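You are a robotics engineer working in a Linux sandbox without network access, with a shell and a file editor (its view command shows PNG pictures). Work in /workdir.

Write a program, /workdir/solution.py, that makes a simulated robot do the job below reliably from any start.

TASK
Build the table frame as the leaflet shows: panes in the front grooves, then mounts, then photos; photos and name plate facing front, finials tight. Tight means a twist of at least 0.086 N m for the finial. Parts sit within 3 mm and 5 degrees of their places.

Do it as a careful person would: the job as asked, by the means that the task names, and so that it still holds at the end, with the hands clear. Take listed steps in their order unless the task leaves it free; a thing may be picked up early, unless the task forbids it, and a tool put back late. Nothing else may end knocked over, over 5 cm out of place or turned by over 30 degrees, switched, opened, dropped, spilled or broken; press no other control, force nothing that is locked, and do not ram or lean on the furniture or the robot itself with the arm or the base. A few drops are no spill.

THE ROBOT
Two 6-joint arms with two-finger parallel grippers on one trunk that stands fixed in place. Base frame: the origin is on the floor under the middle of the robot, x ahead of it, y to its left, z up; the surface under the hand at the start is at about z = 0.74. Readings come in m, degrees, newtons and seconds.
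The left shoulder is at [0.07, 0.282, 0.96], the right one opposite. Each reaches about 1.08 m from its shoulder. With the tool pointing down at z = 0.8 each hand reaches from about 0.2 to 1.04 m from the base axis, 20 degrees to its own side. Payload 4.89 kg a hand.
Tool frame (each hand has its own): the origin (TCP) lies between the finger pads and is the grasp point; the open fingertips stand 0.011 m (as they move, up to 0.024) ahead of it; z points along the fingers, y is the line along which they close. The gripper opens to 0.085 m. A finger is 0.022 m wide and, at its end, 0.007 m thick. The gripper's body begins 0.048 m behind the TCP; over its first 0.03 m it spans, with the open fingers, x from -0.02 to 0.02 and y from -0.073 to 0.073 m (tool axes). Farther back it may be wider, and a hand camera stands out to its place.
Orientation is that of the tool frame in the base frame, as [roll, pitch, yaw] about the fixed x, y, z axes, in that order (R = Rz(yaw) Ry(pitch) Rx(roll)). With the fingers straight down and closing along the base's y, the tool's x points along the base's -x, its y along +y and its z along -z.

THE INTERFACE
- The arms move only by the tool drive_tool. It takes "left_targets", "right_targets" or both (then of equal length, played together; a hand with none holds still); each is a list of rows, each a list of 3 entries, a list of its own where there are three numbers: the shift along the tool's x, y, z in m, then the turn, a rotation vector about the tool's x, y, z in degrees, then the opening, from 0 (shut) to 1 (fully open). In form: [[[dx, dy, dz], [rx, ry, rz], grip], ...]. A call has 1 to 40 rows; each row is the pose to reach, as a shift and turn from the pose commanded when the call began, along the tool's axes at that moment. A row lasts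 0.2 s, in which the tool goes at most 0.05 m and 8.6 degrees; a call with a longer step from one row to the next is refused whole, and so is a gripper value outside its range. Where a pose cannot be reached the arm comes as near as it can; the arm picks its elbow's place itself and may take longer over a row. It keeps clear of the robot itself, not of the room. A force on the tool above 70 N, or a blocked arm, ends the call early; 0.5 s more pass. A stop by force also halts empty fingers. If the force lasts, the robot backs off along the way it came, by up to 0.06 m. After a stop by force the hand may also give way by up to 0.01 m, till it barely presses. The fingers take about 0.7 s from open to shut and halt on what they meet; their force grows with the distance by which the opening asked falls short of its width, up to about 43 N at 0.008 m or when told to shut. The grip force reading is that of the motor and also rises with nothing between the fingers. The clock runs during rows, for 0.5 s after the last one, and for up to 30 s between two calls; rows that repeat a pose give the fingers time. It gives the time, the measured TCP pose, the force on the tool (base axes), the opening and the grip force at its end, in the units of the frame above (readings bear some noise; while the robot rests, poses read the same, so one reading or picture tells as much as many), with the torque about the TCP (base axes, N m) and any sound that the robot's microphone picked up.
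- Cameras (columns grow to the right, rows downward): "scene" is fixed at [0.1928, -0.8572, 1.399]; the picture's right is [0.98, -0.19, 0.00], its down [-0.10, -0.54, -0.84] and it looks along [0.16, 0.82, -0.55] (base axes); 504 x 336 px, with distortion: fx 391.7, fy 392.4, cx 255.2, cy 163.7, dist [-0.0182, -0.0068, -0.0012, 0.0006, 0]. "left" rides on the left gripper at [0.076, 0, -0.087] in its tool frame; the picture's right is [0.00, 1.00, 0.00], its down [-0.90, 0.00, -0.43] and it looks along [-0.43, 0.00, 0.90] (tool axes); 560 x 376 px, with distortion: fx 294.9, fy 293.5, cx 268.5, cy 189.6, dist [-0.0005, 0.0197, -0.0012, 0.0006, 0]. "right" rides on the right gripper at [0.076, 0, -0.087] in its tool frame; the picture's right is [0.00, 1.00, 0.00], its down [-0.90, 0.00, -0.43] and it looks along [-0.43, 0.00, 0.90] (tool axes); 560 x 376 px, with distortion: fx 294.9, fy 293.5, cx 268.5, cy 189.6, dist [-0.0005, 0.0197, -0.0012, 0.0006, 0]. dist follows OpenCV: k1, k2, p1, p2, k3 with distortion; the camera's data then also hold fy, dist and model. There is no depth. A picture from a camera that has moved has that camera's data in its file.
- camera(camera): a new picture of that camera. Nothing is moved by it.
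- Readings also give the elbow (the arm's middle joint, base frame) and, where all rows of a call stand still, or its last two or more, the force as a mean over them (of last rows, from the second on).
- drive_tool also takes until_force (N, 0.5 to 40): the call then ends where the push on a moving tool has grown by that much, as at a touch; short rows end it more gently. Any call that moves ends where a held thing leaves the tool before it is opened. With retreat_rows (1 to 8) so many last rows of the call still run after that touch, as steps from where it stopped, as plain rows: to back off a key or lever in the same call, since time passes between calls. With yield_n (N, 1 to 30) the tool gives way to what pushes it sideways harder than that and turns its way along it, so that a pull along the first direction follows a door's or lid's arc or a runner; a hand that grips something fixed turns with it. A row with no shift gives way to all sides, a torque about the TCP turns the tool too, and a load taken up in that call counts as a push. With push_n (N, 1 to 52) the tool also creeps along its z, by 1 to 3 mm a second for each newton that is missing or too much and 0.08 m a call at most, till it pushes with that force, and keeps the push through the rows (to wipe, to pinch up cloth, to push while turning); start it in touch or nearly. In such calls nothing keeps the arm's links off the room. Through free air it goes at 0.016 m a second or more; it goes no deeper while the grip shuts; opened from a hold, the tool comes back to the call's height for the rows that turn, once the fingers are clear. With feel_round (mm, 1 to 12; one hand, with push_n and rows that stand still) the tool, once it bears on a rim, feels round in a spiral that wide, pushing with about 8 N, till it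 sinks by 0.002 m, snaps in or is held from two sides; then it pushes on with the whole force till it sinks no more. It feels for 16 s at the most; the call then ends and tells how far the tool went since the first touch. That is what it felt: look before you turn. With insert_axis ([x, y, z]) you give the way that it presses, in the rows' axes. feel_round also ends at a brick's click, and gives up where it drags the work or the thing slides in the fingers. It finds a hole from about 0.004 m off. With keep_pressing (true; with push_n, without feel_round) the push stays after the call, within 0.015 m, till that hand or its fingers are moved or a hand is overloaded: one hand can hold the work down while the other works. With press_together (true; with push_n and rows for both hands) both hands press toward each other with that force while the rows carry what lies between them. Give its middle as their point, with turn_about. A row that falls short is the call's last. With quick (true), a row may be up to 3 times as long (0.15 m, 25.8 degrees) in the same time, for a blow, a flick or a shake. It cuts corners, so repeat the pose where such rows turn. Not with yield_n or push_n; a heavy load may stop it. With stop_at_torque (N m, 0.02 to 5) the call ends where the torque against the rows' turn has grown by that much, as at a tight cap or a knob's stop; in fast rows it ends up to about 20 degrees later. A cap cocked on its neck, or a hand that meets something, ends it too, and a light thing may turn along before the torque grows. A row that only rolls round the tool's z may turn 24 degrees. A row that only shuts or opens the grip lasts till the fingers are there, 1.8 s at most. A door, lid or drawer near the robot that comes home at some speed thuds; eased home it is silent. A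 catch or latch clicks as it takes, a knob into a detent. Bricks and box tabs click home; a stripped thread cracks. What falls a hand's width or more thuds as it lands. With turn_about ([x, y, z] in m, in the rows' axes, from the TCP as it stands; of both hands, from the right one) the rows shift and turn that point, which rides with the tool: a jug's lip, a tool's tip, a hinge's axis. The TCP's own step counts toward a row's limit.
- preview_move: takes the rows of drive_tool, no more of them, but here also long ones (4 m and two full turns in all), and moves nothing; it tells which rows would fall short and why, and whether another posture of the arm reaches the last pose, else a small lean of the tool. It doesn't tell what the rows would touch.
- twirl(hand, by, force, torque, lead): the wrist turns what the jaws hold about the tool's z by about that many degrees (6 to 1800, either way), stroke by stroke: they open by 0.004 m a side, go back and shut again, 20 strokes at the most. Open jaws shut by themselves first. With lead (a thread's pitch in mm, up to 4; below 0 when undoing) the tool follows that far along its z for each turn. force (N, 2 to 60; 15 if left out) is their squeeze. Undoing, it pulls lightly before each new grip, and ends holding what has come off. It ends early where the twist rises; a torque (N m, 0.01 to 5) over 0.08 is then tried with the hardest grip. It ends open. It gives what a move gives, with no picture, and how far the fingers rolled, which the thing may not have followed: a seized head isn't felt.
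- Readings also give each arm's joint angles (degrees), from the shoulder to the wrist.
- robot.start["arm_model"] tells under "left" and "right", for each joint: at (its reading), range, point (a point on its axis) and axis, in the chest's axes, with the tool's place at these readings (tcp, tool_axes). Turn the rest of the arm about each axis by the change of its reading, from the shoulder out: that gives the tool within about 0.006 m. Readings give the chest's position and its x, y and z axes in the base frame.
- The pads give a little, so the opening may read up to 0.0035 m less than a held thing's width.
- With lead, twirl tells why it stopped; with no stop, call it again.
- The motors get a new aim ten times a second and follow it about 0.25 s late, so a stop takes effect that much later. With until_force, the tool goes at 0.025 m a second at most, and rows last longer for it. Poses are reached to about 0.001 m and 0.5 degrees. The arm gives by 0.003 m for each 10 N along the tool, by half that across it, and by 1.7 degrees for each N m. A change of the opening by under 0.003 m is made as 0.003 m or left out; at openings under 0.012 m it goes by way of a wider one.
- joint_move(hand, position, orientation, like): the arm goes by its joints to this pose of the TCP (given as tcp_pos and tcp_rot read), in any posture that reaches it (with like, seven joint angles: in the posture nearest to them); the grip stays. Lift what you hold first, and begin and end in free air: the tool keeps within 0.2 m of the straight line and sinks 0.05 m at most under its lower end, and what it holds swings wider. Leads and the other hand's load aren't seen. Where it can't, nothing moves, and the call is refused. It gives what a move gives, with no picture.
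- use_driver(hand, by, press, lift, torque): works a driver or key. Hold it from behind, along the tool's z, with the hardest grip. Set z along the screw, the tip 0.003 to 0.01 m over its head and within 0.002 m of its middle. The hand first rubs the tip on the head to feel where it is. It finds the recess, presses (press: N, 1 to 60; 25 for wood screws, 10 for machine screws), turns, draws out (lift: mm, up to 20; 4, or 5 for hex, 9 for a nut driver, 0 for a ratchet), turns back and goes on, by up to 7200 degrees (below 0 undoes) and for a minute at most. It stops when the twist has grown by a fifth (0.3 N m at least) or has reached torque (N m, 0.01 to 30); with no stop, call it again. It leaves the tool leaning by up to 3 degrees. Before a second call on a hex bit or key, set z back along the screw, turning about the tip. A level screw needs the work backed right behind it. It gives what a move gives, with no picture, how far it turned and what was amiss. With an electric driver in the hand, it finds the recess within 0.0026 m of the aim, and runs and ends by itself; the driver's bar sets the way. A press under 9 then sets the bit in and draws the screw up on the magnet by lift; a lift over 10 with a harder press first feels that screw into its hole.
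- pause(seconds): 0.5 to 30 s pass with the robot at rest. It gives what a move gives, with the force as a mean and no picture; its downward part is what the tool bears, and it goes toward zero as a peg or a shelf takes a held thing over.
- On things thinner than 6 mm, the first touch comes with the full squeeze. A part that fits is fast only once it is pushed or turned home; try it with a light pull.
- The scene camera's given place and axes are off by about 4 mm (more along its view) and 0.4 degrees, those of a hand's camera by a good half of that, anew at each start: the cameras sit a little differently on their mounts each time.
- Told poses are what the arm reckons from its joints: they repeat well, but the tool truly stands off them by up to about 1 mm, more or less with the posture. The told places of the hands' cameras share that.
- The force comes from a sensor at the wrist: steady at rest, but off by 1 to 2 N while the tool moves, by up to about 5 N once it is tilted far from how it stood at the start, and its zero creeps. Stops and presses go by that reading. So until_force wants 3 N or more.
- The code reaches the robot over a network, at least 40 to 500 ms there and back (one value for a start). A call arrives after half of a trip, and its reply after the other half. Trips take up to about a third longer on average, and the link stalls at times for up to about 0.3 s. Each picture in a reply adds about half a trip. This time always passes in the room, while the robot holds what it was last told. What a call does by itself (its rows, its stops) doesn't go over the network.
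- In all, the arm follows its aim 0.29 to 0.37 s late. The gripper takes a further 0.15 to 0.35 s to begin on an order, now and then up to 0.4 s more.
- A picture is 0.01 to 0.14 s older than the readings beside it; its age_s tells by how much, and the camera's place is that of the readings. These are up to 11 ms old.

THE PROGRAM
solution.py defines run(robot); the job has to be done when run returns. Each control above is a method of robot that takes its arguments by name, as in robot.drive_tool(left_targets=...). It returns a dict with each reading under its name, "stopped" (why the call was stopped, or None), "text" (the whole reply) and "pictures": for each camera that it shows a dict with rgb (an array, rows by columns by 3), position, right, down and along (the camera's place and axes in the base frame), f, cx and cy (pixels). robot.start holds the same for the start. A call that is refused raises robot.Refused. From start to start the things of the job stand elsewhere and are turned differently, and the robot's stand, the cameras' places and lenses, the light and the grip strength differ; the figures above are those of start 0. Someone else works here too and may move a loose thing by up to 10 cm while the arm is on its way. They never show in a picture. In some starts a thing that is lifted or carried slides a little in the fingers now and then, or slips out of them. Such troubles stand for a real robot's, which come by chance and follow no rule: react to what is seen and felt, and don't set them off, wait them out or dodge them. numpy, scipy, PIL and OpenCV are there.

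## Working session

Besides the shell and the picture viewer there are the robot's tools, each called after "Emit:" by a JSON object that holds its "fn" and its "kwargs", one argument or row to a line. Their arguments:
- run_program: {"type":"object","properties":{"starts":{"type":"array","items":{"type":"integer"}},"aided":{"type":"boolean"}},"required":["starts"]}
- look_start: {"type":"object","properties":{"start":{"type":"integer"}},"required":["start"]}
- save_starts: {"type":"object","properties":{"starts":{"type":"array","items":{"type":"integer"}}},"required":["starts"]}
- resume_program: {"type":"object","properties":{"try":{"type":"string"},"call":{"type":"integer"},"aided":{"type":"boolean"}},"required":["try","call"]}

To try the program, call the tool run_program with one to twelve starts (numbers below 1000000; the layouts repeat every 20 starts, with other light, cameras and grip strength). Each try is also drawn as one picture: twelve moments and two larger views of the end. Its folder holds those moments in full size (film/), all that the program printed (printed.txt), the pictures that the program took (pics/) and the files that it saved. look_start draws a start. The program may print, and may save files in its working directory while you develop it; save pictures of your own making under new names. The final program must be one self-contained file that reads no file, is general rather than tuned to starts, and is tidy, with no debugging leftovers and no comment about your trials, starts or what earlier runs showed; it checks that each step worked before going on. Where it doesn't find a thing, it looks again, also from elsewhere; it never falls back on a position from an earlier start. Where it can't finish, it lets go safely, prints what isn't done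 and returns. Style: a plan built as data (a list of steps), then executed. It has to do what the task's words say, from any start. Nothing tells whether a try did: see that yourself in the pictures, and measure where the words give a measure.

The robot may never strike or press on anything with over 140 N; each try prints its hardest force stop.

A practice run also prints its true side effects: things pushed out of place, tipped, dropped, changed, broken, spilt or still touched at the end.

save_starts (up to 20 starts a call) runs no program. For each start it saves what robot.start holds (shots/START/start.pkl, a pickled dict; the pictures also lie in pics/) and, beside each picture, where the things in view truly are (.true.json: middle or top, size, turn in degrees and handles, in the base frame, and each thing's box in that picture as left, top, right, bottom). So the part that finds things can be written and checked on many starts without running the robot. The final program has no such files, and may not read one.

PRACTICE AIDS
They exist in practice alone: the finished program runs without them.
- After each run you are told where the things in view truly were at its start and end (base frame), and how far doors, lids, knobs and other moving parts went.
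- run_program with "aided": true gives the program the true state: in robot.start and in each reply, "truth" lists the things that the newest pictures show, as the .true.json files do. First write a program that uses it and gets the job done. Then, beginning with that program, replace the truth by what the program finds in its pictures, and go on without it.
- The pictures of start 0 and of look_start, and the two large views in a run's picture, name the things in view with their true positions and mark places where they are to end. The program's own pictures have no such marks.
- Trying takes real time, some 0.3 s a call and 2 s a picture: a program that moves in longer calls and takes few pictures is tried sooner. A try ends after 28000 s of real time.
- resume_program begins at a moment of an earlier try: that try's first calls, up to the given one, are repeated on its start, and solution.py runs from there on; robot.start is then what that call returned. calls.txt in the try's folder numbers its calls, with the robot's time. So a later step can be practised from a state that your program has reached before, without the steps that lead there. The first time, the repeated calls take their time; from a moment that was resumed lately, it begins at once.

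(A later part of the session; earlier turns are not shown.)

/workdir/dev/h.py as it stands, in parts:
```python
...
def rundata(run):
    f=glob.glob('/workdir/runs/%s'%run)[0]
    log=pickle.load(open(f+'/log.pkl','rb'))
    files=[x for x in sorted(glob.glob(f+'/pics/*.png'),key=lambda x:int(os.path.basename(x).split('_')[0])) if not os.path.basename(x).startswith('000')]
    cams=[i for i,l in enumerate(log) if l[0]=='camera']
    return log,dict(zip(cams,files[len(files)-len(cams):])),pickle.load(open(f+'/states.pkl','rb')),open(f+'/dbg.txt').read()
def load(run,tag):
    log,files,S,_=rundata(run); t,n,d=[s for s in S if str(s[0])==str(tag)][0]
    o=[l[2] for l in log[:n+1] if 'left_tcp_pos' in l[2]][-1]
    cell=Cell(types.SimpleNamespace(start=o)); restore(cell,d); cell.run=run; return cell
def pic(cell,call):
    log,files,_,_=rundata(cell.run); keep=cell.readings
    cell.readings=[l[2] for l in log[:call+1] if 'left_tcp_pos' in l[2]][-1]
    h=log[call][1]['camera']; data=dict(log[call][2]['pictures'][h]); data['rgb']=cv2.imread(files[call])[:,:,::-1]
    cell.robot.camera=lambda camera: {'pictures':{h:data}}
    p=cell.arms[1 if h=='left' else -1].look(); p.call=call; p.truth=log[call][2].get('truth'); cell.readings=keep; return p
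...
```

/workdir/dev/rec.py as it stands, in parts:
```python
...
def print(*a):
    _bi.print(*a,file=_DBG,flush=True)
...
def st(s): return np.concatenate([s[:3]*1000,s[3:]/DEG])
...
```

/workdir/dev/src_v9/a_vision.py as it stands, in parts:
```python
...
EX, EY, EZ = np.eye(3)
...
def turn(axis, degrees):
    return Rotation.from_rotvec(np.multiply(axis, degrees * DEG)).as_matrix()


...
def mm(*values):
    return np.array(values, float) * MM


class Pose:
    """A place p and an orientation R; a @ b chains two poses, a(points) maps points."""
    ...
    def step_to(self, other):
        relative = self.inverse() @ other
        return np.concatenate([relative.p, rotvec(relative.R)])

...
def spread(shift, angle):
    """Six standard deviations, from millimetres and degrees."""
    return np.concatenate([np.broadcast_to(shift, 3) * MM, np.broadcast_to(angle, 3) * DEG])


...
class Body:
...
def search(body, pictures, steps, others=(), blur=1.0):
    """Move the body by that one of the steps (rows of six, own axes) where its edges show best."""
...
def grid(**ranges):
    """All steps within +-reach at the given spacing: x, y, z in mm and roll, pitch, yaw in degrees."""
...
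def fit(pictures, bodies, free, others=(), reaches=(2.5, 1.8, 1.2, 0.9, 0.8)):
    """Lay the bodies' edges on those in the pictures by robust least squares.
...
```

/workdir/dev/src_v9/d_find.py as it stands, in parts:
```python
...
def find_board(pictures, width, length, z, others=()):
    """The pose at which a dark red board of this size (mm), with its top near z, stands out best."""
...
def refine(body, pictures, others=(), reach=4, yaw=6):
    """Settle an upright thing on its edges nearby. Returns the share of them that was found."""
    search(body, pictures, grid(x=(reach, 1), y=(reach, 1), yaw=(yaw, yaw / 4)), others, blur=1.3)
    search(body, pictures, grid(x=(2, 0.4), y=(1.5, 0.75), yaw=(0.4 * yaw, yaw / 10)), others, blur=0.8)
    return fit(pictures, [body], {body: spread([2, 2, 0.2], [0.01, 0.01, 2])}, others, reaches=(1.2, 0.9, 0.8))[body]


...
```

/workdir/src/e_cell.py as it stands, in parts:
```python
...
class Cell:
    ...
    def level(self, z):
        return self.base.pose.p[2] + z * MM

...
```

```bash
cd /workdir && cat src/g_recover.py src/h_steps.py
```

```text
# ---------------------------------------------------------------- parts that lie askew

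SHOWING_HEIGHT, LEAN_RANGE = 370, (-65, 25)


@functools.lru_cache
def all_grips(kind, lying=False):
    """Every way to grip a part over one of its edges, the surest first.

    A thin part can also be scooped: the hand is skewed against it, so one finger gets under its raised edge."""
    size, axes, slants, grips = np.array(SIZES[kind], float), np.eye(3), (0, 25, -25, 45, -45), []
    for (across, inward, along), sign, flip in itertools.product(itertools.permutations(range(3)), (1, -1), (1, -1)):
        width, reach = size[across], size[along] / 2 - 13
        if width > PLATE_WIDTH:
            continue
        y, z = flip * axes[across], sign * axes[inward]
        wanted = -min(0.3 * size[along], 60) if size[along] > SHEET_HEIGHT else 0
        places = [place for place in range(-120, 121, 20) if abs(place) <= max(reach, 0)]
        depths = [depth for depth in (18, 14, 10, 7) if depth < size[inward]] or [10] + [size[inward] + 1.5] * lying
        skews = (0, 20, -20, 35, -35, 45, -45) if lying and width < 4 else (0,)
        for place, depth, slant, skew, play in itertools.product(places, depths, slants, skews, (6, 3, 2)):
            middle = size[2] / 2 * EZ + place * axes[along] + z * (depth - size[inward]) / 2
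            R = np.c_[np.cross(y, z), y, z] @ turn(EY, slant) @ turn(EX, skew)
            opening = round(width / np.cos(skew * DEG) + depth * abs(np.sin(skew * DEG)) + 2 * play)
            cost = abs(place - wanted) / 40 + abs(slant) / 20 + abs(skew) / 20 - depth / 4 - play / 2
            hand = backed(Pose(middle * MM, R), fingertip(width) - depth / 2 * np.cos(skew * DEG))
            grips.append((cost, Grip(hand, opening, width)))
    return [grip for _, grip in sorted(grips, key=lambda pair: pair[0])]


def lies_flat(part):
    return SIZES[part.name][2] == SHEET_HEIGHT and abs(part.pose.R[2, 0]) > 0.999


Push = namedtuple("Push", "cost arm hand opening ahead gap length")
Push.__doc__ = """A way to push a flat sheet of this length by the gap (mm) along ahead, from this pose of the hand."""
PUSH_FORCE, TIP_LEAN = 7, 3.6


def pushes(cell, sheet):
    """The ways to push a flat sheet against something fixed with the sides of both fingertips.
    The hand leans a little, so that the tips' leading edges meet the sheet's edge at half its height."""
    obstacles, floor = cell.obstacles(but=sheet), sheet.middle[2] - 4 * MM
    fixed = cKDTree(np.vstack([body.bulk for body in (cell.base, *cell.fixtures)]))
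    low = np.vstack([body.bulk[body.bulk[:, 2] < floor + 9 * MM] for body in cell.known if body is not sheet])
    for axis, sign in itertools.product((1, 2), (1, -1)):
        length, width, ahead = SIZES[sheet.name][axis], SIZES[sheet.name][3 - axis], sign * sheet.pose.R[:, axis]
        edge = Pose(sheet.middle - ahead * length / 2 * MM, np.c_[ahead, np.cross(EZ, ahead), EZ])
        points = edge.inverse()(low) / MM
        points = points[(np.abs(points[:, 1]) < width / 2 - 2.5) & (points[:, 0] > length - 4)]
        stop = points[points[:, 0] < points[:, 0].min(initial=length + 250) + 1.5]
        if not len(stop) or fixed.query(edge(stop * MM))[0].max() > 2 * MM:
            continue
        gap, contact = max(stop[:, 0].min() - length, 0), stop[:, 1].mean()
        way = [(0, 0, 100), (0, 0, 50), (0, 0, 15), *((x, 0, 0) for x in np.linspace(0, gap + 3, 8))]
        way += [(gap + 3 + length * (1 - np.cos(a)), 0, length * np.sin(a)) for a in np.linspace(0, np.pi / 2, 10)]
        for opening, yaw, arm, share in itertools.product((60, 40, 20), (0, 180), cell.arms.values(), range(-5, 6)):
            aside = share / 5 * ((width - opening) / 2 - 5)
            R = edge.R @ turn(EY, -TIP_LEAN) @ pointing(yaw)
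            hand = backed(Pose(edge(mm(-14, aside, -0.7)), R), fingertip(opening))
            rooms = (arm.room(hand.shifted(edge.R @ mm(*at)), opening, obstacles, floor - 2 * MM) for at in way)
            lopsided = max(abs(contact - aside) - opening / 2, 0) + abs(contact - aside) / 50
            cost = gap + 10 * lopsided - opening / 2 + 20 * (arm is not cell.arm_for(hand))
            if all(room > 1.5 for room in rooms) and not cell.has_failed(hand):
                yield Push(cost, arm, hand, opening, ahead, gap, length)


def touch_down(cell, arm, hand, part):
    """Bring the fingertips down at this pose till they touch. The part is about to be moved, so it counts as fallen."""
    cell.park(arm.other)
    cell.failed_grips.append(hand)
    arm.go(hand.shifted(mm(0, 0, 50)), cell.level(CLEAR + 70))
    cell.lose(part, part.pose)
    if arm.shift(z=-45, step=10, until_force=8) or not arm.shift(z=-10, step=0.5, until_force=3):
        raise Trouble(f"the fingers do not come down at the {part.name}")


def raise_sheet(cell, sheet, push):
    """Wedge a flat sheet, too wide for the fingers, against something fixed and walk its edge up till it stands.
    The squeeze is kept up by shortening the reach a little. A push that got the edge well up may be tried again."""
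    _, arm, hand, arm.opening, ahead, gap, length = push
    print("  push", arm.name, cell.offset(hand), push[3:])  #D
    touch_down(cell, arm, hand, sheet)
    sheet.pose = sheet.pose.shifted(ahead * gap * MM)
    arm.move(arm.tool.shifted(mm(0, 0, 0.2)))
    unloaded = arm.reading("ft_force")
    print("  down", st(hand.step_to(arm.tool)), unloaded)  #D
    if not arm.move(arm.aim.shifted(ahead * (gap + 30) * MM), step=3, until_force=PUSH_FORCE):
        raise Trouble(f"nothing stops the {sheet.name}")
    print("  wedged", st(hand.step_to(arm.tool)), arm.reading("ft_force"))  #D
    foot, reach, shortest = Pose(arm.tool.p + ahead * (length - 2) * MM, hand.R), length - 3, length - 7
    for angle in (0, 0, 3, *range(6, 91, 6)):
        spoke = turn(np.cross(EZ, ahead), angle) @ -ahead
        if arm.move(foot.shifted(spoke * reach * MM), step=5):
            arm.move(foot.shifted(spoke * reach * MM), step=5)
        force = (arm.reading("ft_force") - unloaded) @ spoke
        if force < 1.5 and reach == shortest:
            if angle > 20:
                cell.failed_grips.remove(hand)
            raise Trouble(f"the {sheet.name} slid off the fingertips")
        reach = max(reach + 0.17 * (force - PUSH_FORCE), shortest)
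        print("  raise", angle, round(force, 1), round(reach, 1), arm.reading("ft_force") - unloaded, (arm.tool.p - foot.p) / MM)  #D
        if angle % 30 == 0: arm.look()  #D
    arm.move(arm.aim.shifted(ahead * 3 * MM), arm.aim.shifted(ahead * 3 * MM + mm(0, 0, 15)), step=1)
    arm.look()  #D
    arm.shift(z=40)
    arm.look()  #D


def way_out(cell, part):
    """The level shift that takes a part farthest into the open without running into anything or off the mat."""
    obstacles, skin = cell.obstacles(but=part), part.bulk[::3]

    def depths(shift):
        return np.clip([body.shape.depth(body.own(skin + shift)) for body in cell.known if body is not part], 0, None)

    def free(shift):
        return (depths(shift) < depths(0) + MM).all() and abs(cell.offset(Pose(part.middle + shift))[0]) < BACK_OF_MAT

    rays = (np.outer(np.arange(3, 31, 3) * MM, turn(EZ, yaw)[:, 0]) for yaw in range(0, 360, 30))
    shifts = [np.zeros(3), *(shift for ray in rays for shift in itertools.takewhile(free, ray))]
    return max(shifts, key=lambda shift: np.minimum(obstacles.query(skin + shift)[0], 40 * MM).mean())


def presses(cell, part, shift):
    """Arms and poses in which an edge of the shut fingertips lies on a part's upper face and has room for the shift."""
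    others, own = cell.obstacles(but=part), cKDTree(part.bulk)
    floor, axis = min(cell.level(MAT), part.bulk[:, 2].min()) - 2 * MM, np.abs(part.pose.R[2]).argmax()
    heights = (part.bulk - part.middle) @ part.pose.R[:, axis] * np.sign(part.pose.R[2, axis])
    face = part.bulk[np.abs(heights / MM - SIZES[part.name][axis] / 2) < 0.6]
    points = face[np.argsort(np.linalg.norm(face - face.mean(axis=0), axis=1))][::len(face) // 25 + 1]
    way = [mm(0, 0, 0), shift / 2, shift, shift + mm(0, 0, 50), *mm((0, 0, 15), (0, 0, 50), (0, 0, 100))]
    near = cell.arm_for(Pose(part.middle))
    for point, lean, arm, yaw in itertools.product(points, (15, -15, 30, -30), (near, near.other), range(0, 360, 45)):
        R = pointing(yaw, lean)
        hand = Pose(point - R @ mm(-9 * np.sign(R[2, 0]), 0, fingertip(0)), R)
        if (all(arm.room(hand.shifted(step), 0, others, floor) > 1.5 for step in way)
                and arm.room(hand.shifted(mm(0, 0, 4)), 0, own, floor) > 0.5 and not cell.has_failed(hand)):
            yield arm, hand


def dislodge(cell, part):
    """Bring a part that cannot be gripped into another pose: raise a flat sheet, or drag the part into the open."""
    push = min(pushes(cell, part), key=lambda push: push.cost, default=None) if lies_flat(part) else None
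    if push:
        return raise_sheet(cell, part, push)
    shift = way_out(cell, part)
    arm, hand = next(presses(cell, part, shift), (None, None))
    if not arm or not shift.any():
        raise Missing(f"the {part.name} lies where the fingers cannot get at it")
    print("  drag", arm.name, cell.offset(hand), hand.R[:, 2], shift / MM)  #D
    arm.opening = 0
    touch_down(cell, arm, hand, part)
    print("  down", st(hand.step_to(arm.tool)), arm.reading("ft_force")); arm.look()  #D
    arm.move(arm.tool.shifted(shift), step=1, push_n=5)
    print("  dragged", st(hand.step_to(arm.tool)), arm.reading("ft_force")); arm.look()  #D
    arm.aim = arm.tool
    arm.shift(z=50, step=5)


def examine(cell, arm):
    """Show both sides of the load to the other hand's camera, to see how and which way round it is held."""
    part, ways = arm.load, ways_round(arm.load.name)
    merits = np.zeros(len(ways))
    for yaw in (-90, 90):
        cell.park(arm.other)
        arm.go(cell.hand_at(0, 0, SHOWING_HEIGHT, yaw * arm.side))
        pictures = watch(cell, arm, (-170, 150, SHOWING_HEIGHT, -40, 32), unsure=True)
        merits += [likeness(pictures, Part(part.name, part.pose @ way)) for way in ways]
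    print("  examine", merits, pp(arm.held))  #D
    cell.park(arm.other)
    if merits.max() > merits[0] + part.sureness:
        arm.held = arm.held @ ways[merits.argmax()]
    part.sureness = max(part.sureness, merits.max() - np.median(merits))


def meeting(cell, giver, has, wanted):
    """A pose of the giving hand, which has the part in one grip, at which the other can take it by the wanted one.
    The two hands lean toward each other, high over the frame. None if the grips do not go together."""
    taker = has.hand.inverse() @ wanted.hand
    if not 55 < taker.tilt < 133:
        return None
    own = hand_shape(round(has.width) + 12).bulk
    if min(hand_shape(wanted.opening).distance(backed(taker, back).inverse()(own)) for back in (0, 25, 50)) < 5 * MM:
        return None
    across, up = unit(EZ - taker.R[:, 2]) * giver.other.side, -unit(EZ + taker.R[:, 2])
    for yaw in (0, 25, -25):
        hand = cell.at(-40, 0, SHOWING_HEIGHT, yaw) @ Pose(R=[np.cross(across, up), across, up]) @ Pose(-taker.p / 2)
        postures = [arm.posture(backed(pose, back)) for arm, pose in ((giver, hand), (giver.other, hand @ taker))
                    for back in (0, 65, 130)]
        if all(posture.in_reach and abs(posture.twist) < TWIST_LIMIT - 5 for posture in postures):
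            return hand
    return None


def hand_over(cell, giver, grips):
    """Pass the load to the other hand, by the first of these grips that the giving hand leaves free."""
    taker, part, has = giver.other, giver.load, Grip(giver.held.inverse(), 0, giver.width)
    for grip in grips:
        hand = meeting(cell, giver, has, grip)
        if hand:
            break
    else:
        raise Trouble(f"the {part.name} cannot be passed to the other hand")
    print("  hand over", pp(grip.hand), grip[1:], pp(hand))  #D
    giver.go(hand)
    part.pose, taker.opening = giver.load_pose, grip.opening
    taker.go(backed(part.pose @ grip.hand, 130))
    taker.move(backed(part.pose @ grip.hand, 50))
    take(cell, taker, part, grip)
    taker.look(); cell.robot.camera(camera="scene")  #D
    giver.load = None
    giver.grip(min(giver.width + 12, FULL_OPENING))
    giver.move(backed(giver.aim, 130), step=15)
    cell.park(giver)
    return taker


def regrip(cell, arm, facing):
    """Pass the load from hand to hand till one of them has it in its usual grip. Returns that arm."""
    kind = arm.load.name
    examine(cell, arm)
    for _ in range(5):
        own = usual_grip(kind, arm, facing)
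        for way in alike(kind):
            if (arm.held @ way).inverse().near(own.hand, 22 if kind == "rail" else 9, 13):
                arm.held, arm.load.astray = arm.held @ way, False
                return arm
        direct = usual_grips(kind, arm.other, facing, alike(kind))
        roundabout = (grip for grip in all_grips(kind) if meeting(cell, arm.other, grip, own))
        arm = hand_over(cell, arm, itertools.chain(direct, roundabout, all_grips(kind)))
        if arm.load.sureness < 0.3 and len(alike(kind)) < len(ways_round(kind)):
            examine(cell, arm)
    raise Trouble(f"the {kind} cannot be turned the right way")


def upright_lean(axis):
    """The lean of the hand at which a finial stands upright, from its axis in the hand."""
    return -np.arctan2(axis[0], -axis[2]) / DEG


def finial_grips(finial):
    """Ways to grip a finial that is not on its foot. Best are those in which the hand can tip it upright."""
    axis, middle, grips = finial.pose.R[:, 2], finial.pose(mm(0, 0, FINIAL_HEIGHT / 2 - FINIAL_WAIST)), []
    heading = np.arctan2(axis[1], axis[0]) / DEG
    height = np.interp(abs(axis[2]), (0, 1), (FINIAL_WIDTH, FINIAL_HEIGHT)) / 2
    for yaw, lean, roll, aside, play in itertools.product(
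            heading + np.arange(0, 360, 15), (25, 15, 0, -25, -45), (0, 20, -20), (0, 4, -4), (6, 3)):
        R = pointing(yaw, lean) @ turn(EX, roll)
        endwise, wanted = abs(axis @ R[:, 1]), upright_lean(axis @ R)
        opening = round(FINIAL_WIDTH * np.sqrt(max(1 - endwise ** 2, 0)) + FINIAL_HEIGHT * endwise + 2 * play)
        depth = min((height - 1.5 - np.abs(R[2, :2]) @ (11, opening / 2 + 7.5)) / -R[2, 2], 7)
        if depth > 1 and (roll == 0 or endwise < 0.4):
            hand = backed(Pose(middle + turn(EZ, yaw)[:, 0] * aside * MM, R), fingertip(FINIAL_WIDTH) - depth)
            left = abs(wanted - np.clip(wanted, *LEAN_RANGE)) + 30 * endwise if endwise < 0.3 else 140 - 60 * endwise
            cost = left + abs(roll) + 3 * abs(aside) - 4 * play - 2 * depth
            grips.append((cost, Grip(finial.pose.inverse() @ hand, opening, FINIAL_WIDTH)))
    return [grip for _, grip in sorted(grips, key=lambda pair: pair[0])]


def stand_up(cell, arm):
    """Set a finial down on a free spot, tipping the hand so that it comes as near upright as can be."""
    finial, axis, obstacles = arm.load, arm.held.R[:, 2], cell.obstacles()
    middle, opening = arm.held(mm(0, 0, FINIAL_HEIGHT / 2 - FINIAL_WAIST)), round(arm.width) + 12
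    best = np.clip(upright_lean(axis), *LEAN_RANGE) if abs(axis[1]) < 0.3 else 0
    for lean, y, x in itertools.product((best, max(best, -55), 0), (120, 90, 150, 60, 30, 0, -30), (-115, -100, -135)):
        R = cell.base.pose.R @ pointing(90 * arm.side, lean)
        hand = Pose(cell.at(x, y * arm.side, MAT + 16).p - R @ middle, R)
        if min(arm.room(hand.shifted(mm(0, 0, up)), opening, obstacles, cell.level(MAT - 6)) for up in (0, 30, 60)) > 6:
            break
    else:
        raise Trouble("there is no room to set the finial down")
    print("  stand", upright_lean(axis), lean, pp(arm.held), cell.offset(hand))  #D
    carry(cell, arm, hand.shifted(mm(0, 0, 35)) @ arm.held)
    arm.move(hand.shifted(mm(0, 0, 10)), step=15, until_force=6)
    arm.shift(z=-22, step=1, until_force=4)
    print("  stood", cell.offset(arm.load_pose), arm.reading("ft_force"))  #D
    release(cell, arm, opening, 35)
    cell.regain(finial, astray=False)
    arm.shift(z=100)


def stand_back(cell):
    """Open empty fingers and park both hands."""
    for arm in sorted(cell.arms.values(), key=lambda arm: arm.load is not None):
        arm.aim = arm.tool
        if not arm.load and arm.opening == 0:
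            arm.grip(min(arm.width + 10, FULL_OPENING))
        arm.move(arm.aim.shifted(mm(0, 0, 40)) if arm.load else backed(arm.aim, 50), step=10)
        cell.park(arm)


def put_down(cell):
    """Set what a parked hand holds down where it came from or, failing that, right under the hand."""
    for arm in cell.arms.values():
        if arm.load:
            above = arm.hand_for(arm.load.home).shifted(mm(0, 0, CLEAR + BASE_HEIGHT))
            if above.R[2, 2] < -0.9 and arm.posture(above).in_reach:
                arm.go(above)
            arm.shift(z=-400, step=4, until_force=4)
            release(cell, arm, min(arm.width + 12, FULL_OPENING))
            cell.park(arm)


# ---------------------------------------------------------------- the steps

TIGHT = 0.12


def post_tops(cell):
    posts = {place: part for (kind, place), part in cell.built.items() if kind.endswith("post")}
    return np.array([cell.offset(posts[place].pose @ Pose(mm(0, 0, POST_HEIGHT))) for place in sorted(posts)])


def seat_for(cell, kind, place):
    """Where a part belongs. Parts that go on the posts follow these as they were seen to stand."""
    if kind.endswith("post"):
        return cell.at(0, POST_Y[place], 0, 180 if place == len(POST_Y) - 1 else 0)
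    if kind == "name plate":
        return cell.at(SLOT_X, 0, -SLOT_DEPTH)
    tops = post_tops(cell)
    if kind == "finial":
        return cell.at(*tops[place] + (0, 0, RAIL_HEIGHT + FINIAL_WAIST))
    if kind == "rail":
        slope, x = np.polyfit(tops[:, 1], tops[:, 0], 1)
        return cell.at(x, tops[:, 1].mean(), POST_HEIGHT, -np.arctan(slope) / DEG)
    (x, y, _), (dx, dy, _) = tops[place:place + 2].mean(axis=0), tops[place] - tops[place + 1]
    groove = {"pane": -1, "mount": 0}.get(kind, 1)
    return cell.at(x + groove * GROOVE_PITCH, y, 0, -np.arctan2(dx, dy) / DEG)


def set_post(cell, kind, seat):
    arm = fetch(cell, kind, seat)
    feel_in(cell, arm, seat, Fitting(TENON + 12, TENON, 6, (0.45, 0.45)))
    lower(arm, seat, force=15)
    return confirm(cell, arm, release(cell, arm, 38), seat)


def slide_sheet(cell, kind, seat):
    """A sheet with a neighbour behind it is let go just above that one, and slides down the rest."""
    arm = fetch(cell, kind, seat)
    feel_in(cell, arm, seat, Fitting(POST_HEIGHT + STUD + 12, POST_HEIGHT, SHEET_WIDTH / 2, (0.45, 0.6)))
    if kind.endswith("photo"):
        lower(arm, seat, force=5)
    else:
        tips = arm.held.inverse()(mm((-11, 0, fingertip(3)), (11, 0, fingertip(3))))[:, 2].min() / MM
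        lower(arm, seat, height=SHEET_HEIGHT - tips + 1.5)
    return confirm(cell, arm, release(cell, arm, 14), seat)


def lay_rail(cell, kind, seat):
    arm = fetch(cell, kind, seat)
    feel_in(cell, arm, seat, Fitting(STUD + 12, STUD, POST_Y[0], (0.7, 0.5)))
    lower(arm, seat, force=10)
    return confirm(cell, arm, release(cell, arm, 36), seat)


def set_plate(cell, kind, seat):
    """The slot is too close to the frame for fingers on the plate's faces, so they hold its ends."""
    arm = fetch(cell, kind, seat)
    feel_in(cell, arm, seat, Fitting(SLOT_DEPTH + 12, SLOT_DEPTH, PLATE_WIDTH / 2, (0.5, 0.4)))
    lower(arm, seat, force=6)
    return confirm(cell, arm, release(cell, arm, FULL_OPENING), seat)


def pick_finial(cell, seat):
    """Pick up a finial: from straight above if it is on its foot and has room, else in any way, as astray."""
    finial = cell.nearest("finial", seat)
    arm = cell.arm_for(finial.pose)
    if not finial.astray:
        inspect(cell, arm, finial)
    if finial.pose.tilt < 20:
        finial.pose, usual = Pose(finial.pose.p), usual_grip("finial", arm)
        grips = [usual._replace(hand=Pose(R=turn(EZ, yaw * arm.side)) @ usual.hand) for yaw in (0, 20, -20, 45, 70, 90)]
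        with contextlib.suppress(Missing):
            pick_up(cell, [arm], finial, grips)
            arm.held, finial.astray = Pose(arm.held.p, usual.hand.R.T), False
            return arm
    finial.astray = True
    return pick_up(cell, [arm, arm.other], finial, finial_grips(finial))


def fetch_finial(cell, seat):
    """Get a finial into a hand from straight above; one that lies is stood on its foot first. Returns the arm."""
    for _ in range(7):
        arm = cell.laden or pick_finial(cell, seat)
        if not arm.load.astray:
            return arm
        stand_up(cell, arm)
    raise Trouble("the finial does not stay on its foot")


def screw_finial(cell, kind, seat):
    """Set the finial on the end of its stud and twirl it down till the twist has risen."""
    thread = STUD - RAIL_HEIGHT
    fitting = Fitting(thread + 12, thread, 0, (0.5, 0.5))
    started = [part for part in cell.loose if np.linalg.norm((part.pose.p - seat.p)[:2]) < 8 * MM]
    if started:
        arm, finial = cell.arm_for(seat), started[0]
        cell.park(arm.other)
        finial.pose = seat.at_height(finial.pose.p[2])
        take(cell, arm, finial, usual_grip(kind, arm))
    else:
        arm = fetch_finial(cell, seat)
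        carry(cell, arm, seat @ Pose(mm(0, 0, fitting.above)))
        watch(cell, arm, viewpoint_for(cell, arm, kind, seat))
        cell.park(arm.other)
        steady(arm, seat @ Pose(mm(0, 0, thread + 3)), fitting)
        arm.shift(z=-12, step=1, until_force=4)
        print("  on stud", st(seat.step_to(arm.load_pose)))  #D
    finial, centred = arm.load, arm.tool
    cell.lose(finial, arm.load_pose)
    arm.opening = FINIAL_WIDTH + 9
    for _ in range(4):
        reply = arm.call("twirl", hand=arm.name, by=900, lead=1.0, torque=TIGHT)
        print("  twirl", st(centred.step_to(arm.tool)), reply["stopped"])  #D
        arm.aim = arm.tool
        if reply["stopped"]:
            break
        arm.move(centred.at_height(arm.tool.p[2]))
    if "torque" not in (reply["stopped"] or ""):
        raise Trouble("the finial does not come tight")
    arm.move(backed(arm.aim, 60), step=15)
    return confirm(cell, arm, finial, seat)
```

```bash
cd /workdir && cat src/d_find.py; cat dev/replay.py | head -20; cat dev/e10.py; nproc
```

```text
# ---------------------------------------------------------------- finding things

def level_grid(x_range, y_range, z, spacing):
    xs, ys = (np.arange(low, high, spacing * MM) for low, high in (x_range, y_range))
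    return np.stack(np.broadcast_arrays(xs[:, None], ys[None, :], z), axis=-1)


def tint(colours, first, second):
    """By what share of the brightness one colour channel (0 red, 1 green, 2 blue) exceeds another."""
    return (colours[..., first] - colours[..., second]) / (colours.sum(axis=-1) + 10)


def find_board(pictures, width, length, z, others=()):
    """The pose at which a dark red board of this size (mm), with its top near z, stands out best."""
    spacing, rim = 2, 12
    points = level_grid((0.1, 0.9), (-0.6, 0.6), z, spacing)
    total, views = np.zeros(points.shape[:2], np.float32), np.zeros(points.shape[:2], np.float32)
    for picture in pictures:
        seen = picture.sees(points.reshape(-1, 3), others).reshape(views.shape)
        total += seen * np.clip(tint(picture.colours(points), 0, 1), 0, 0.1)
        views += seen
    red = np.where(views > 0, total / np.maximum(views, 1), 0.05).astype(np.float32)
    reach = round((length / 2 + 2 * rim) / spacing)
    offsets = np.stack(np.mgrid[-reach:reach + 1, -reach:reach + 1], axis=-1) * spacing
    best = (-1, None)
    for yaw in np.arange(-45, 45.1, 1.5):
        beyond = (np.abs(offsets @ turn(EZ, yaw)[:2, :2]) - (width / 2, length / 2)).max(axis=-1)
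        inside, ring = beyond < 0, (beyond > 0) & (beyond < rim)
        score = cv2.filter2D(red, -1, (inside / inside.sum() - ring / ring.sum()).astype(np.float32))
        if score.max() > best[0]:
            best = score.max(), Pose(points[np.unravel_index(score.argmax(), score.shape)], turn(EZ, yaw))
    return best[1] if best[0] > 0.03 else None


def calibrate(bodies, pictures):
    """Fit the camera mounts to the open fingers in the pictures and to the bodies, seen from several sides."""
    free = {body: spread([3, 3, 3 if body.name == "base" else 0.7], [0.001, 0.001, 1]) for body in bodies}
    for picture in pictures:
        picture.slack.pose = Pose()
        free.update({picture.mount: spread(3, 0.4), picture.slack: spread(0.4, 0.04)})
    views, fingers = [], []
    for i, picture in enumerate({picture.mount: picture for picture in pictures}.values()):
        aside = Pose((0, 10 * i, 10))
        view, pads = copy.copy(picture), Body("pads", open_pads_shape(), aside)
        view.told, view.screens, view.slack = aside @ CAMERA, [], Body("slack", None, Pose())
        search(pads, [view], grid(x=(6, 0.5), y=(6, 0.5), z=(7, 1)))
        view.mount.pose = view.mount.pose.shifted(CAMERA.R.T @ (aside.p - pads.pose.p))
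        pads.pose, free[pads] = aside, spread(0.15, [0.001, 0.001, 0.3])
        views.append(view)
        fingers.append(pads)
    search(bodies[0], pictures, grid(x=(6, 1.5), y=(6, 1.5), z=(9, 3), yaw=(1, 0.5)), blur=1.5)
    reaches = (3.5, 2.5, 1.8, 1.2, 0.9, 0.8) if len(bodies) == 1 else (1.2, 0.9, 0.8)
    return fit(pictures + views, bodies + fingers, free, reaches=reaches)[bodies[0]]


def scan(shape, pictures, spots, R, blur=1.6):
    """For each of the spots, how clearly the shape's edges show if it stands there."""
    points = spots.reshape(-1, 1, 3) + shape.points @ R.T
    return edge_scores(pictures, points, shape.tangents @ R.T, blur).reshape(spots.shape[:-1])


def peaks(score, spots, apart, least):
    """The spots of the local maxima above least, best first; apart is their least distance in cells."""
    found = (score == ndimage.maximum_filter(score, 2 * np.array(apart) + 1)) & (score > least)
    return spots[found][np.argsort(-score[found])]


def refine(body, pictures, others=(), reach=4, yaw=6):
    """Settle an upright thing on its edges nearby. Returns the share of them that was found."""
    search(body, pictures, grid(x=(reach, 1), y=(reach, 1), yaw=(yaw, yaw / 4)), others, blur=1.3)
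    search(body, pictures, grid(x=(2, 0.4), y=(1.5, 0.75), yaw=(0.4 * yaw, yaw / 10)), others, blur=0.8)
    return fit(pictures, [body], {body: spread([2, 2, 0.2], [0.01, 0.01, 2])}, others, reaches=(1.2, 0.9, 0.8))[body]


def colour_at(pictures, body, points):
    """The median colour of these points of a body (mm, its own axes) over all views of them."""
    world = body.pose(np.array(points, float) * MM)
    seen = np.vstack([picture.colours(world)[picture.sees(world, [body])] for picture in pictures])
    return np.median(seen, axis=0) if len(seen) else np.ones(3)


def is_brass(colours):
    return (tint(colours, 1, 2) > 0.17) & (tint(colours, 0, 1) < 0.17)


def lacks_brass(pictures, part):
    """Whether this is meant to be the plate but has the wrong colour; its empty holder shows much the same edges."""
    face = [(x, y, z) for x in (-1, 1) for y in range(-30, 31, 6) for z in (12, 26)]
    return part.name == "name plate" and tint(colour_at(pictures, part, face), 1, 2) < 0.11


def sheet_kind(pictures, sheet):
    """Which sheet this is, by its top edge and by what its front shows; a mount shows nothing of its own."""
    across = (-30, -24, -18, -12, 12, 18, 24, 30)
    edge, sky, ground = (colour_at(pictures, sheet, [(x, y, z) for y in across for z in heights])
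                         for x, heights in ((0, [SHEET_HEIGHT]), (-1.5, [118, 122]), (-1.5, [25, 40, 55])))
    tests = {"boat photo": tint(sky, 2, 0) > 0.15,
             "sunset photo": tint(sky, 0, 1) > 0.17,
             "pane": tint(edge, 1, 0) > 0.04,
             "hill photo": min(tint(ground, 1, 0), tint(ground, 1, 2)) > 0.075}
    return next((kind for kind, passed in tests.items() if passed), "mount")


def find_sheets(pictures, spots, R):
    found = []
    score = scan(outline_shape(1.4, SHEET_WIDTH / 2, 25, SHEET_HEIGHT), pictures, spots, R)
    for spot in peaks(score, spots, (8, 20), 0.3)[:12]:
        sheet = Body("sheet", photo_shape(), Pose(spot, R))
        refine(sheet, pictures)
        sheet = Part(sheet_kind(pictures, sheet), sheet.pose)
        found.append((refine(sheet, pictures, reach=2, yaw=3), sheet))
    return [(share, sheet) for share, sheet in found if share > (0.52 if sheet.name == "mount" else 0.4)]


def settle_post(pictures, pose):
    """The post that stands at about this pose, known by its brass stud and its grooves, and the share of its edges."""
    post = Body("post", post_shape(True), pose)
    refine(post, pictures)
    post.shape = Shape()
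    if not is_brass(colour_at(pictures, post, [(0, 0, POST_HEIGHT + z) for z in (6, 10, 14)])):
        return 0.0, None
    right, web, left = (colour_at(pictures, post, [(x * GROOVE_PITCH, y, POST_HEIGHT) for x in (-1, 1)]).sum()
                        for y in (-7.5, 0, 7.5))
    kind = "double post" if max(left, right) < 0.72 * web else "end post"
    post = Part(kind, post.pose @ Pose(R=turn(EZ, 180 if kind == "end post" and left < right else 0)))
    return refine(post, pictures), post


def find_posts(pictures, spots, R):
    """The upright posts. One that shows badly when taken to stand square is tried in all other directions."""
    found = []
    score = scan(outline_shape(POST_DEPTH / 2, 10, 35, TENON + POST_HEIGHT), pictures, spots, R)
    for spot in peaks(score, spots, (8, 8), 0.3)[:10]:
        tried = [settle_post(pictures, Pose(spot + mm(0, 0, TENON), R))]
        if 0 < tried[0][0] < 0.6:
            tried += [settle_post(pictures, tried[0][1].pose @ Pose(R=turn(EZ, yaw))) for yaw in range(15, 180, 15)]
        found.append(max(tried, key=lambda pair: pair[0]))
    return [(share, post) for share, post in found if share > 0.52]


def find_rail(pictures, level, others):
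    pose = find_board(pictures, RAIL_WIDTH, RAIL_LENGTH, level + RAIL_HEIGHT * MM, others)
    if pose is None:
        return []
    rail = Part("rail", pose.shifted(mm(0, 0, -RAIL_HEIGHT)))
    search(rail, pictures, grid(x=(4, 1), y=(14, 1), yaw=(1.5, 0.5)), others, blur=1.5)
    share = refine(rail, pictures, others, yaw=2)
    return [(share, rail)] if share > 0.5 else []


def find_plate(pictures, spots, R):
    found = []
    score = scan(outline_shape(1, PLATE_WIDTH / 2, 15, PLATE_HEIGHT), pictures, spots, R, blur=1.2)
    for spot in peaks(score, spots, (8, 14), 0.2)[:8]:
        plate = Part("name plate", Pose(spot, R))
        share = refine(plate, pictures)
        if share > 0.5 and not lacks_brass(pictures, plate):
            found.append((share, plate))
    return found


def settle_finial(pictures, spot):
    """A finial on the level of this spot: on its foot, on its head, or lying in whichever direction fits best."""
    poses = [Pose(spot + mm(0, 0, FINIAL_WAIST)), Pose(spot + mm(0, 0, FINIAL_HEIGHT - FINIAL_WAIST), turn(EY, 180))]
    poses += [Pose(spot + mm(0, 0, FINIAL_WIDTH / 2), turn(EZ, yaw) @ turn(EY, 90)) for yaw in range(0, 360, 20)]
    tried = []
    for pose in poses:
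        finial = Part("finial", pose)
        shifts = grid(x=(7, 1), y=(7, 1))
        shifts[:, :3] = shifts[:, :3] @ pose.R
        tried.append((search(finial, pictures, shifts), finial))
    settled = []
    for _, finial in [*tried[:2], max(tried[2:], key=lambda pair: pair[0])]:
        lying = abs(finial.pose.R[2, 2]) < 0.5
        freedom = spread([0.3, 2, 2], [10, 0.01, 0.01]) if lying else spread([2, 2, 0.3], 0.01)
        settled.append((fit(pictures, [finial], {finial: freedom}, reaches=(2, 1.5, 1.2, 0.9, 0.8))[finial], finial))
    return max(settled, key=lambda pair: pair[0])


def find_finials(pictures, spots, others=()):
    brass, views = np.zeros(spots.shape[:-1]), np.zeros(spots.shape[:-1])
    middles = spots + mm(0, 0, 13)
    for picture in pictures:
        seen = picture.sees(middles.reshape(-1, 3), others).reshape(views.shape)
        brass += seen * is_brass(picture.colours(middles))
        views += seen
    score = ndimage.gaussian_filter(brass / np.maximum(views, 3), 2)
    found = [settle_finial(pictures, spot) for spot in peaks(score, spots, (5, 5), 0.66)[:8]]
    return distinct([(share, finial) for share, finial in found if share > 0.42])


def off_the_plate(finials, parts):
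    """Those of the finds that are not just a patch of the name plate, which is brass too."""
    plates = [part for part in parts if part.name == "name plate"]
    return [(share, finial) for share, finial in finials
            if all(plate.shape.distance(plate.own([finial.pose.p])) > 8 * MM for plate in plates)]


def distinct(found):
    """Of finds at the same place, the best."""
    kept = []
    for share, part in sorted(found, key=lambda pair: -pair[0]):
        if all(np.linalg.norm((part.pose.p - other.pose.p)[:2]) > 15 * MM for _, other in kept):
            kept.append((share, part))
    return kept


# ---------------------------------------------------------------- finding a part that may lie in any way

def new_lines(pictures, earlier, low, high, known):
    """The edges between the corners low and high that neither the earlier pictures nor known bodies account for."""
    lines = space_lines(pictures)
    lines = lines[((lines > low) & (lines < high)).all(axis=(1, 2))]
    merits = line_scores(pictures, lines) - np.maximum(line_scores(earlier, lines), 0.15)
    accounted = cKDTree(np.vstack([body.bulk for body in known]))
    kept, covered = [], np.full((1, 3), np.inf)
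    for line in lines[np.argsort(-merits)[:(merits > 0.1).sum()]]:
        points = np.linspace(*line, int(np.linalg.norm(line[1] - line[0]) / (2 * MM)) + 2)
        new = (accounted.query(points)[0] > 3 * MM) & (cdist(points, covered).min(axis=1) > 2 * MM)
        if len(points) > 10 and new.mean() > 0.5:
            kept.append(line)
            covered = np.vstack([covered, points])
    return kept


def box_outline(size):
    half = size / MM / 2
    return Shape().box(half[0], half[1], -half[2], half[2], half.max() / 3)


def boxes_on_line(pictures, line, size):
    """Poses (with scores) of a box of this size (m; origin in its middle) that has one edge on the line.

    The box is first rolled about the line, by the edges parallel to it, and then slid along it."""
    length, found = np.linalg.norm(line[1] - line[0]), []
    outline, long_axes = box_outline(size), np.flatnonzero(size > max(length - 6 * MM, 28 * MM))
    for axis, (start, end) in itertools.product(long_axes, (line, line[::-1])):
        own, along = np.eye(3)[axis], unit(end - start)
        corner = size * (1 - own) / 2
        angles = np.arange(0, 2 * np.pi, min(1.2 * MM / np.linalg.norm(corner), 0.1))
        turns = Rotation.from_rotvec(np.outer(angles, along)).as_matrix() @ swing(own, along)
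        parallel = outline.points[np.abs(outline.tangents[:, axis]) > 0.5] * (1 + own * (length / size[axis] - 1))
        score = edge_scores(pictures, (start + end) / 2 + (parallel + corner) @ turns.transpose(0, 2, 1), along, 1.2)
        slack = max(size[axis] - length, 0) / 2 + 3 * MM
        for R in peaks(score, turns, 3, 0.15)[:3]:
            spots = (start + end) / 2 + R @ corner + np.outer(np.arange(-slack, slack, 2 * MM), along)
            slid = scan(outline, pictures, spots, R, 1.2)
            found.append((slid.max(), Pose(spots[slid.argmax()], R)))
    return found


def likeness(pictures, part):
    """How well the pictures agree with the way round that a part is taken to lie: by its print, else by its edges."""
    if part.name.endswith("photo"):
        face, across, light, dark = -1.5, range(-36, 37, 8), (95, 105, 115), (12, 22, 32)
    elif part.name == "name plate":
        face, across, light, dark = -1.1, range(-28, 29), (8.5, 25.5), (19, 21)
    else:
        return fit(pictures, [part], {part: spread(0.7, 0.5)}, reaches=(1.2, 0.8))[part]
    levels = []
    for heights in (light, dark):
        world = part.pose(mm(*((face, y, z) for y in across for z in heights)))
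        seen = np.vstack([picture.colours(world)[picture.sees(world, [part])] for picture in pictures])
        if len(seen) < 15:
            return 0.0
        levels.append(seen.mean() + 5)
    return np.log(levels[0] / levels[1])


def misfits(kind):
    """The searches for a part that may be off its seat: too high, leaning in its slot, or aside with its post."""
    leaning = Pose(mm(0, 0, -SLOT_DEPTH / 2)).own_steps(grid(pitch=(SLOT_LEAN, SLOT_LEAN)))
    special = {"name plate": [(leaning, 0.03)], "finial": [(grid(x=(2, 0.5), y=(2, 0.5), z=(1, 0.5)), 0.05)]}
    return [(grid(z=(24, 0.5)), 0.05), *special.get(kind, [])]


def too_faint(part, share, least):
    """Whether too few of a part's edges were found. A finial shows least, for it shines and has only an outline."""
    return share < least * (0.72 if part.name == "finial" else 1)


def levelled(part, pictures, levels, known):
    """A thin part's tilt is hard to see, so it lies flat on one of these levels if its edges fit about as well so."""
    thickness, reaches = SIZES[part.name][0] * MM, (2.5, 1.5, 1, 0.8)
    tried = [(fit(pictures, [part], {part: spread(1, 1)}, known, reaches[2:])[part] - 0.1, part)]
    for level in levels:
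        if thickness < 4 * MM and np.abs(part.bulk[:, 2] - level).max() < 14 * MM:
            flat = Part(part.name, Pose(R=swing(part.pose.R[:, 0] * np.sign(part.pose.R[2, 0]), EZ) @ part.pose.R))
            flat.pose = flat.pose.shifted((*part.middle[:2], level + thickness / 2) - flat.middle)
            in_plane = spread([0.01, 3, 3], [3, 0.01, 0.01])
            tried.append((fit(pictures, [flat], {flat: in_plane}, known, reaches)[flat], flat))
    print("  levelled", np.round([t[0] for t in tried], 2), [np.round((np.percentile(t[1].bulk[:, 2], [0, 100]) - levels[0]) / MM) for t in tried])  #D
    return max(tried, key=lambda pair: pair[0])[1]


def own_share(pictures, part, known):
    """The share of a part's edges that the pictures show, leaving out those that lie on a known body's."""
    found, total = 0, 1
    for picture in pictures:
        pixels, normals = picture.edge_pixels([part], known)
        theirs, their_normals = picture.edge_pixels(known, known)
        across = normals @ theirs.T - (normals * pixels).sum(axis=1, keepdims=True)
        parallel = np.abs(normals @ their_normals.T) > 0.95
        own = ~(parallel & (np.abs(across) < 1.3) & (cdist(pixels, theirs) < 5)).any(axis=1)
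        if own.any():
            offset, strength = picture.nearest_edges(pixels[own], normals[own], 0.8)
            found, total = found + strength[np.abs(offset) < 0.9].sum(), total + own.sum()
    return found / total


def evidence(pictures, earlier, part, known):
    """How surely the pictures show the part where the earlier ones did not; about 1 or more if it is there."""
    outline, middle = box_outline(mm(*SIZES[part.name])), Pose(part.middle, part.pose.R)
    now, before = (edge_scores(views, middle(outline.points)[None], outline.tangents @ middle.R.T, 1.2)[0]
                   for views in (pictures, earlier))
    score = own_share(pictures, part, known) + now - before - lacks_brass(pictures, part)
    if part.name.endswith("post"):
        skin = part.bulk[::3]
        colours = np.vstack([picture.colours(skin)[picture.sees(skin, [part, *known])] for picture in pictures])
        score -= max(0.9 - (tint(colours, 0, 1) > 0.03).sum() / max(len(colours), 1), 0)
    return score


def locate(kind, pictures, earlier, low, high, known, could_rest):
    """A part of this kind that lies between the corners low and high and did not earlier, or None."""
    def taken(point):
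        return any(body.encloses(point) for body in known if isinstance(body, Part))

    size, middle, is_post = mm(*SIZES[kind]), Pose(mm(0, 0, SIZES[kind][2] / 2)), kind.endswith("post")
    lines = new_lines(pictures, earlier, low, high, known)[:80]
    boxes = [box for line in lines for box in boxes_on_line(pictures, line, size)]
    solid = Shape().solid_box(SIZES[kind][0] / 2, SIZES[kind][1] / 2, 0, SIZES[kind][2], 5).bulk - middle.p
    tried, found = [], []
    for _, box in sorted(boxes, key=lambda pair: -pair[0]):
        if len(tried) == 12 or taken(box.p) or any(np.linalg.norm(box.p - place) < 4 * MM for place in tried):
            continue
        if could_rest(box(solid), (25 if is_post else 7) * MM):
            tried.append(box.p)
            parts = [Part(kind, box @ middle.inverse() @ way) for way in (ways_round(kind) if is_post else [Pose()])]
            shares = [fit(pictures, [part], {part: spread(3, 3)}, known, (2.5, 1.5, 1, 0.8))[part] for part in parts]
            best = parts[np.argmax(shares)]
            if not taken(best.middle):
                found.append((evidence(pictures, earlier, best, known), best))
    score, part = max(found, key=lambda pair: pair[0], default=(0, None))
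    print("  locate", kind, len(lines), np.round(sorted(f[0] for f in found)[::-1][:6], 2), part and pp(part.pose))  #D
    return part if score > 0.88 else None
import sys; sys.path.insert(0,'/workdir/dev')
import pickle,glob,os,time,json
for _f in sorted(glob.glob('/workdir/src/[a-y]_*.py')):
    exec(compile(open(_f).read(),_f,'exec'))
np.set_printoptions(precision=2, suppress=True, linewidth=170)
def st(s): return np.concatenate([s[:3]*1000,s[3:]/DEG])
def pp(P): return np.concatenate([P.p*1000,rotvec(P.R)/DEG])
class _C: pass
def loadlog(folder):
    """returns log, list of pictures (with .arm, .call, .tool, .truth), cell"""
    folder=glob.glob('/workdir/runs/%s'%folder)[0]
    log=pickle.load(open(folder+'/log.pkl','rb'))
    files=[f for f in sorted(glob.glob(folder+'/pics/*.png'),key=lambda f:int(os.path.basename(f).split('_')[0])) if not os.path.basename(f).startswith('000')]
    files=files[len(files)-sum(l[0]=='camera' for l in log):]
    cell=_C(); cell.readings=log[0][2]; cell.robot=_C(); cell.arms={1:Arm(cell,'left'),-1:Arm(cell,'right')}
    pics=[]; k=0
    for i,(name,kw,o) in enumerate(log):
        if name=='camera':
            h=kw['camera']; f=files[k]; k+=1; assert h in f,(h,f)
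            if h=='scene': continue
import traceback
def run(robot):
    r=Rec(robot); cell=Cell(r)
    try:
        try:
            if STATE: restore(cell,STATE)
            else: cell.survey(); snapshot(cell,'survey')
            build(cell)
        except (Trouble, Missing, robot.Refused) as trouble:
            print(f"Stopping: {trouble}"); print(traceback.format_exc())
        for tidy_up in (stand_back, put_down) if cell.base else ():
            with contextlib.suppress(Trouble, robot.Refused):
                tidy_up(cell)
        print('UNDONE',[f"{step.kind} {step.place + 1}" for step in PLAN if (step.kind, step.place) not in cell.built])
    except Exception: print(traceback.format_exc())
    finally: r.save()
2
```

```bash
cd /workdir && cat > dev/t71.py <<'E'
exec(open('/workdir/dev/h.py').read())
import re,builtins
from multiprocessing import Pool
def shifted_base(self, pictures):
    here = fit(pictures, [self.base], {self.base: spread(0.001, 0.001)}, reaches=(0.8,))[self.base]
    guess = find_board(pictures, 80, 360, self.level(0))
    tried=[]
    for guess in filter(None, (self.base.pose, guess)):
        base = Body("base", self.base.shape, guess)
        search(base, pictures, grid(x=(8, 2), y=(26, 2), yaw=(3, 0.5)), blur=1.5)
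        tried.append((refine(base, pictures, reach=2, yaw=1), base.pose))
    return here,tried
def one(run):
    out=[]
    log,files,S,dbg=rundata(run); rng=np.random.default_rng(sum(map(ord,run)))
    for m in list(re.finditer(r"VIEWS '([a-z ]+)' \[(.*?)\]",dbg))[:2]:
        calls=[int(c) for c in m.group(2).split(',')]
        tag=[s for s in S if str(s[0]).startswith('seek') and s[1]<calls[0]][-1][0]
        cell=load(run,tag); ps=[pic(cell,c) for c in calls]; t=time.time()
        true=cell.base.pose
        h0=fit(ps, [cell.base], {cell.base: spread(0.001, 0.001)}, reaches=(0.8,))[cell.base]
        cell.base.pose=true@Pose(mm(*rng.uniform(-40,40,2),0),turn(EZ,rng.uniform(-4,4)))
        here,tried=shifted_base(cell,ps)
        s,p=max(tried,key=lambda x:x[0])
        out.append('%s %s n=%d built=%d true %.2f here %.2f best %.2f err %s %.1fs'%(run,tag,len(ps),len(cell.built),h0,here,s,st(true.step_to(p))[[0,1,2,5]],time.time()-t))
    return out
if __name__=='__main__':
    runs=[os.path.basename(f) for f in sorted(glob.glob('/workdir/runs/025*')+glob.glob('/workdir/runs/03[1-4]*'))]
    with Pool(2) as p:
        for o in p.imap(one,runs): builtins.print('\n'.join(o),flush=True)
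E
OMP_NUM_THREADS=1 timeout 560 python3 dev/t71.py | grep -v '^$'
```

```text
025_start164 seek64 n=11 built=0 true 0.90 here 0.22 best 0.91 err [-0.14  0.29  0.19  0.02] 5.2s
025_start164 seek471 n=11 built=14 true 0.52 here 0.21 best 0.29 err [-7.96  0.48 -0.01 -3.38] 4.9s
025_start165 seek248 n=6 built=7 true 0.51 here 0.23 best 0.46 err [ 0.04 16.24  0.17  0.02] 2.9s
025_start165 seek296 n=6 built=8 true 0.46 here 0.17 best 0.48 err [ 0.47  0.12  0.04 -0.11] 2.9s
025_start166 seek114 n=12 built=2 true 0.70 here 0.22 best 0.70 err [-0.05  0.07 -0.02 -0.02] 5.3s
025_start166 seek238 n=6 built=6 true 0.59 here 0.17 best 0.59 err [ 0.19 -2.03 -0.32  0.07] 2.8s
025_start167 seek99 n=6 built=1 true 0.80 here 0.21 best 0.82 err [ 0.26  0.05 -0.39  0.14] 2.9s
025_start167 seek170 n=11 built=2 true 0.74 here 0.26 best 0.74 err [ 0.18  0.   -0.35  0.04] 5.1s
025_start168 seek143 n=6 built=3 true 0.77 here 0.22 best 0.77 err [-0.16  0.14  0.51  0.05] 3.2s
025_start168 seek271 n=11 built=6 true 0.56 here 0.18 best 0.57 err [ 0.29 -0.51  0.07  0.01] 5.3s
025_start169 seek90 n=6 built=1 true 0.77 here 0.17 best 0.77 err [ 0.01 -0.06 -0.36  0.1 ] 2.9s
025_start170 seek155 n=6 built=3 true 0.60 here 0.18 best 0.59 err [ 0.22  0.41 -0.26 -0.03] 3.1s
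025_start170 seek212 n=11 built=5 true 0.61 here 0.32 best 0.57 err [ 0.03 -1.8   0.01 -0.02] 4.9s
025_start171 seek114 n=6 built=2 true 0.90 here 0.25 best 0.90 err [-0.39  0.03  0.09 -0.04] 3.1s
025_start171 seek354 n=6 built=10 true 0.60 here 0.24 best 0.54 err [-0.11 21.42 -0.01  0.06] 2.5s
031_start165 seek0 n=11 built=9 true 0.48 here 0.21 best 0.49 err [ 0.19 -0.07  0.13 -0.02] 4.7s
031_start165 seek45 n=11 built=9 true 0.47 here 0.18 best 0.48 err [ 0.15  0.08  0.19 -0.  ] 4.8s
032_start165 seek0 n=11 built=9 true 0.49 here 0.20 best 0.50 err [ 0.11  0.08  0.22 -0.01] 4.9s
032_start165 seek40 n=6 built=9 true 0.45 here 0.18 best 0.46 err [ 0.21 -0.45 -0.06  0.08] 3.0s
033_start165 seek8 n=11 built=9 true 0.49 here 0.17 best 0.49 err [ 0.11 -0.21  0.08 -0.01] 4.8s
033_start165 seek81 n=10 built=9 true 0.48 here 0.16 best 0.48 err [ 0.02  0.57  0.36 -0.02] 4.5s
034_start165 seek0 n=11 built=9 true 0.49 here 0.23 best 0.50 err [ 0.14 -0.39  0.05 -0.03] 4.9s
034_start165 seek46 n=11 built=9 true 0.47 here 0.19 best 0.48 err [ 0.04 -0.02  0.39  0.04] 5.0s
```

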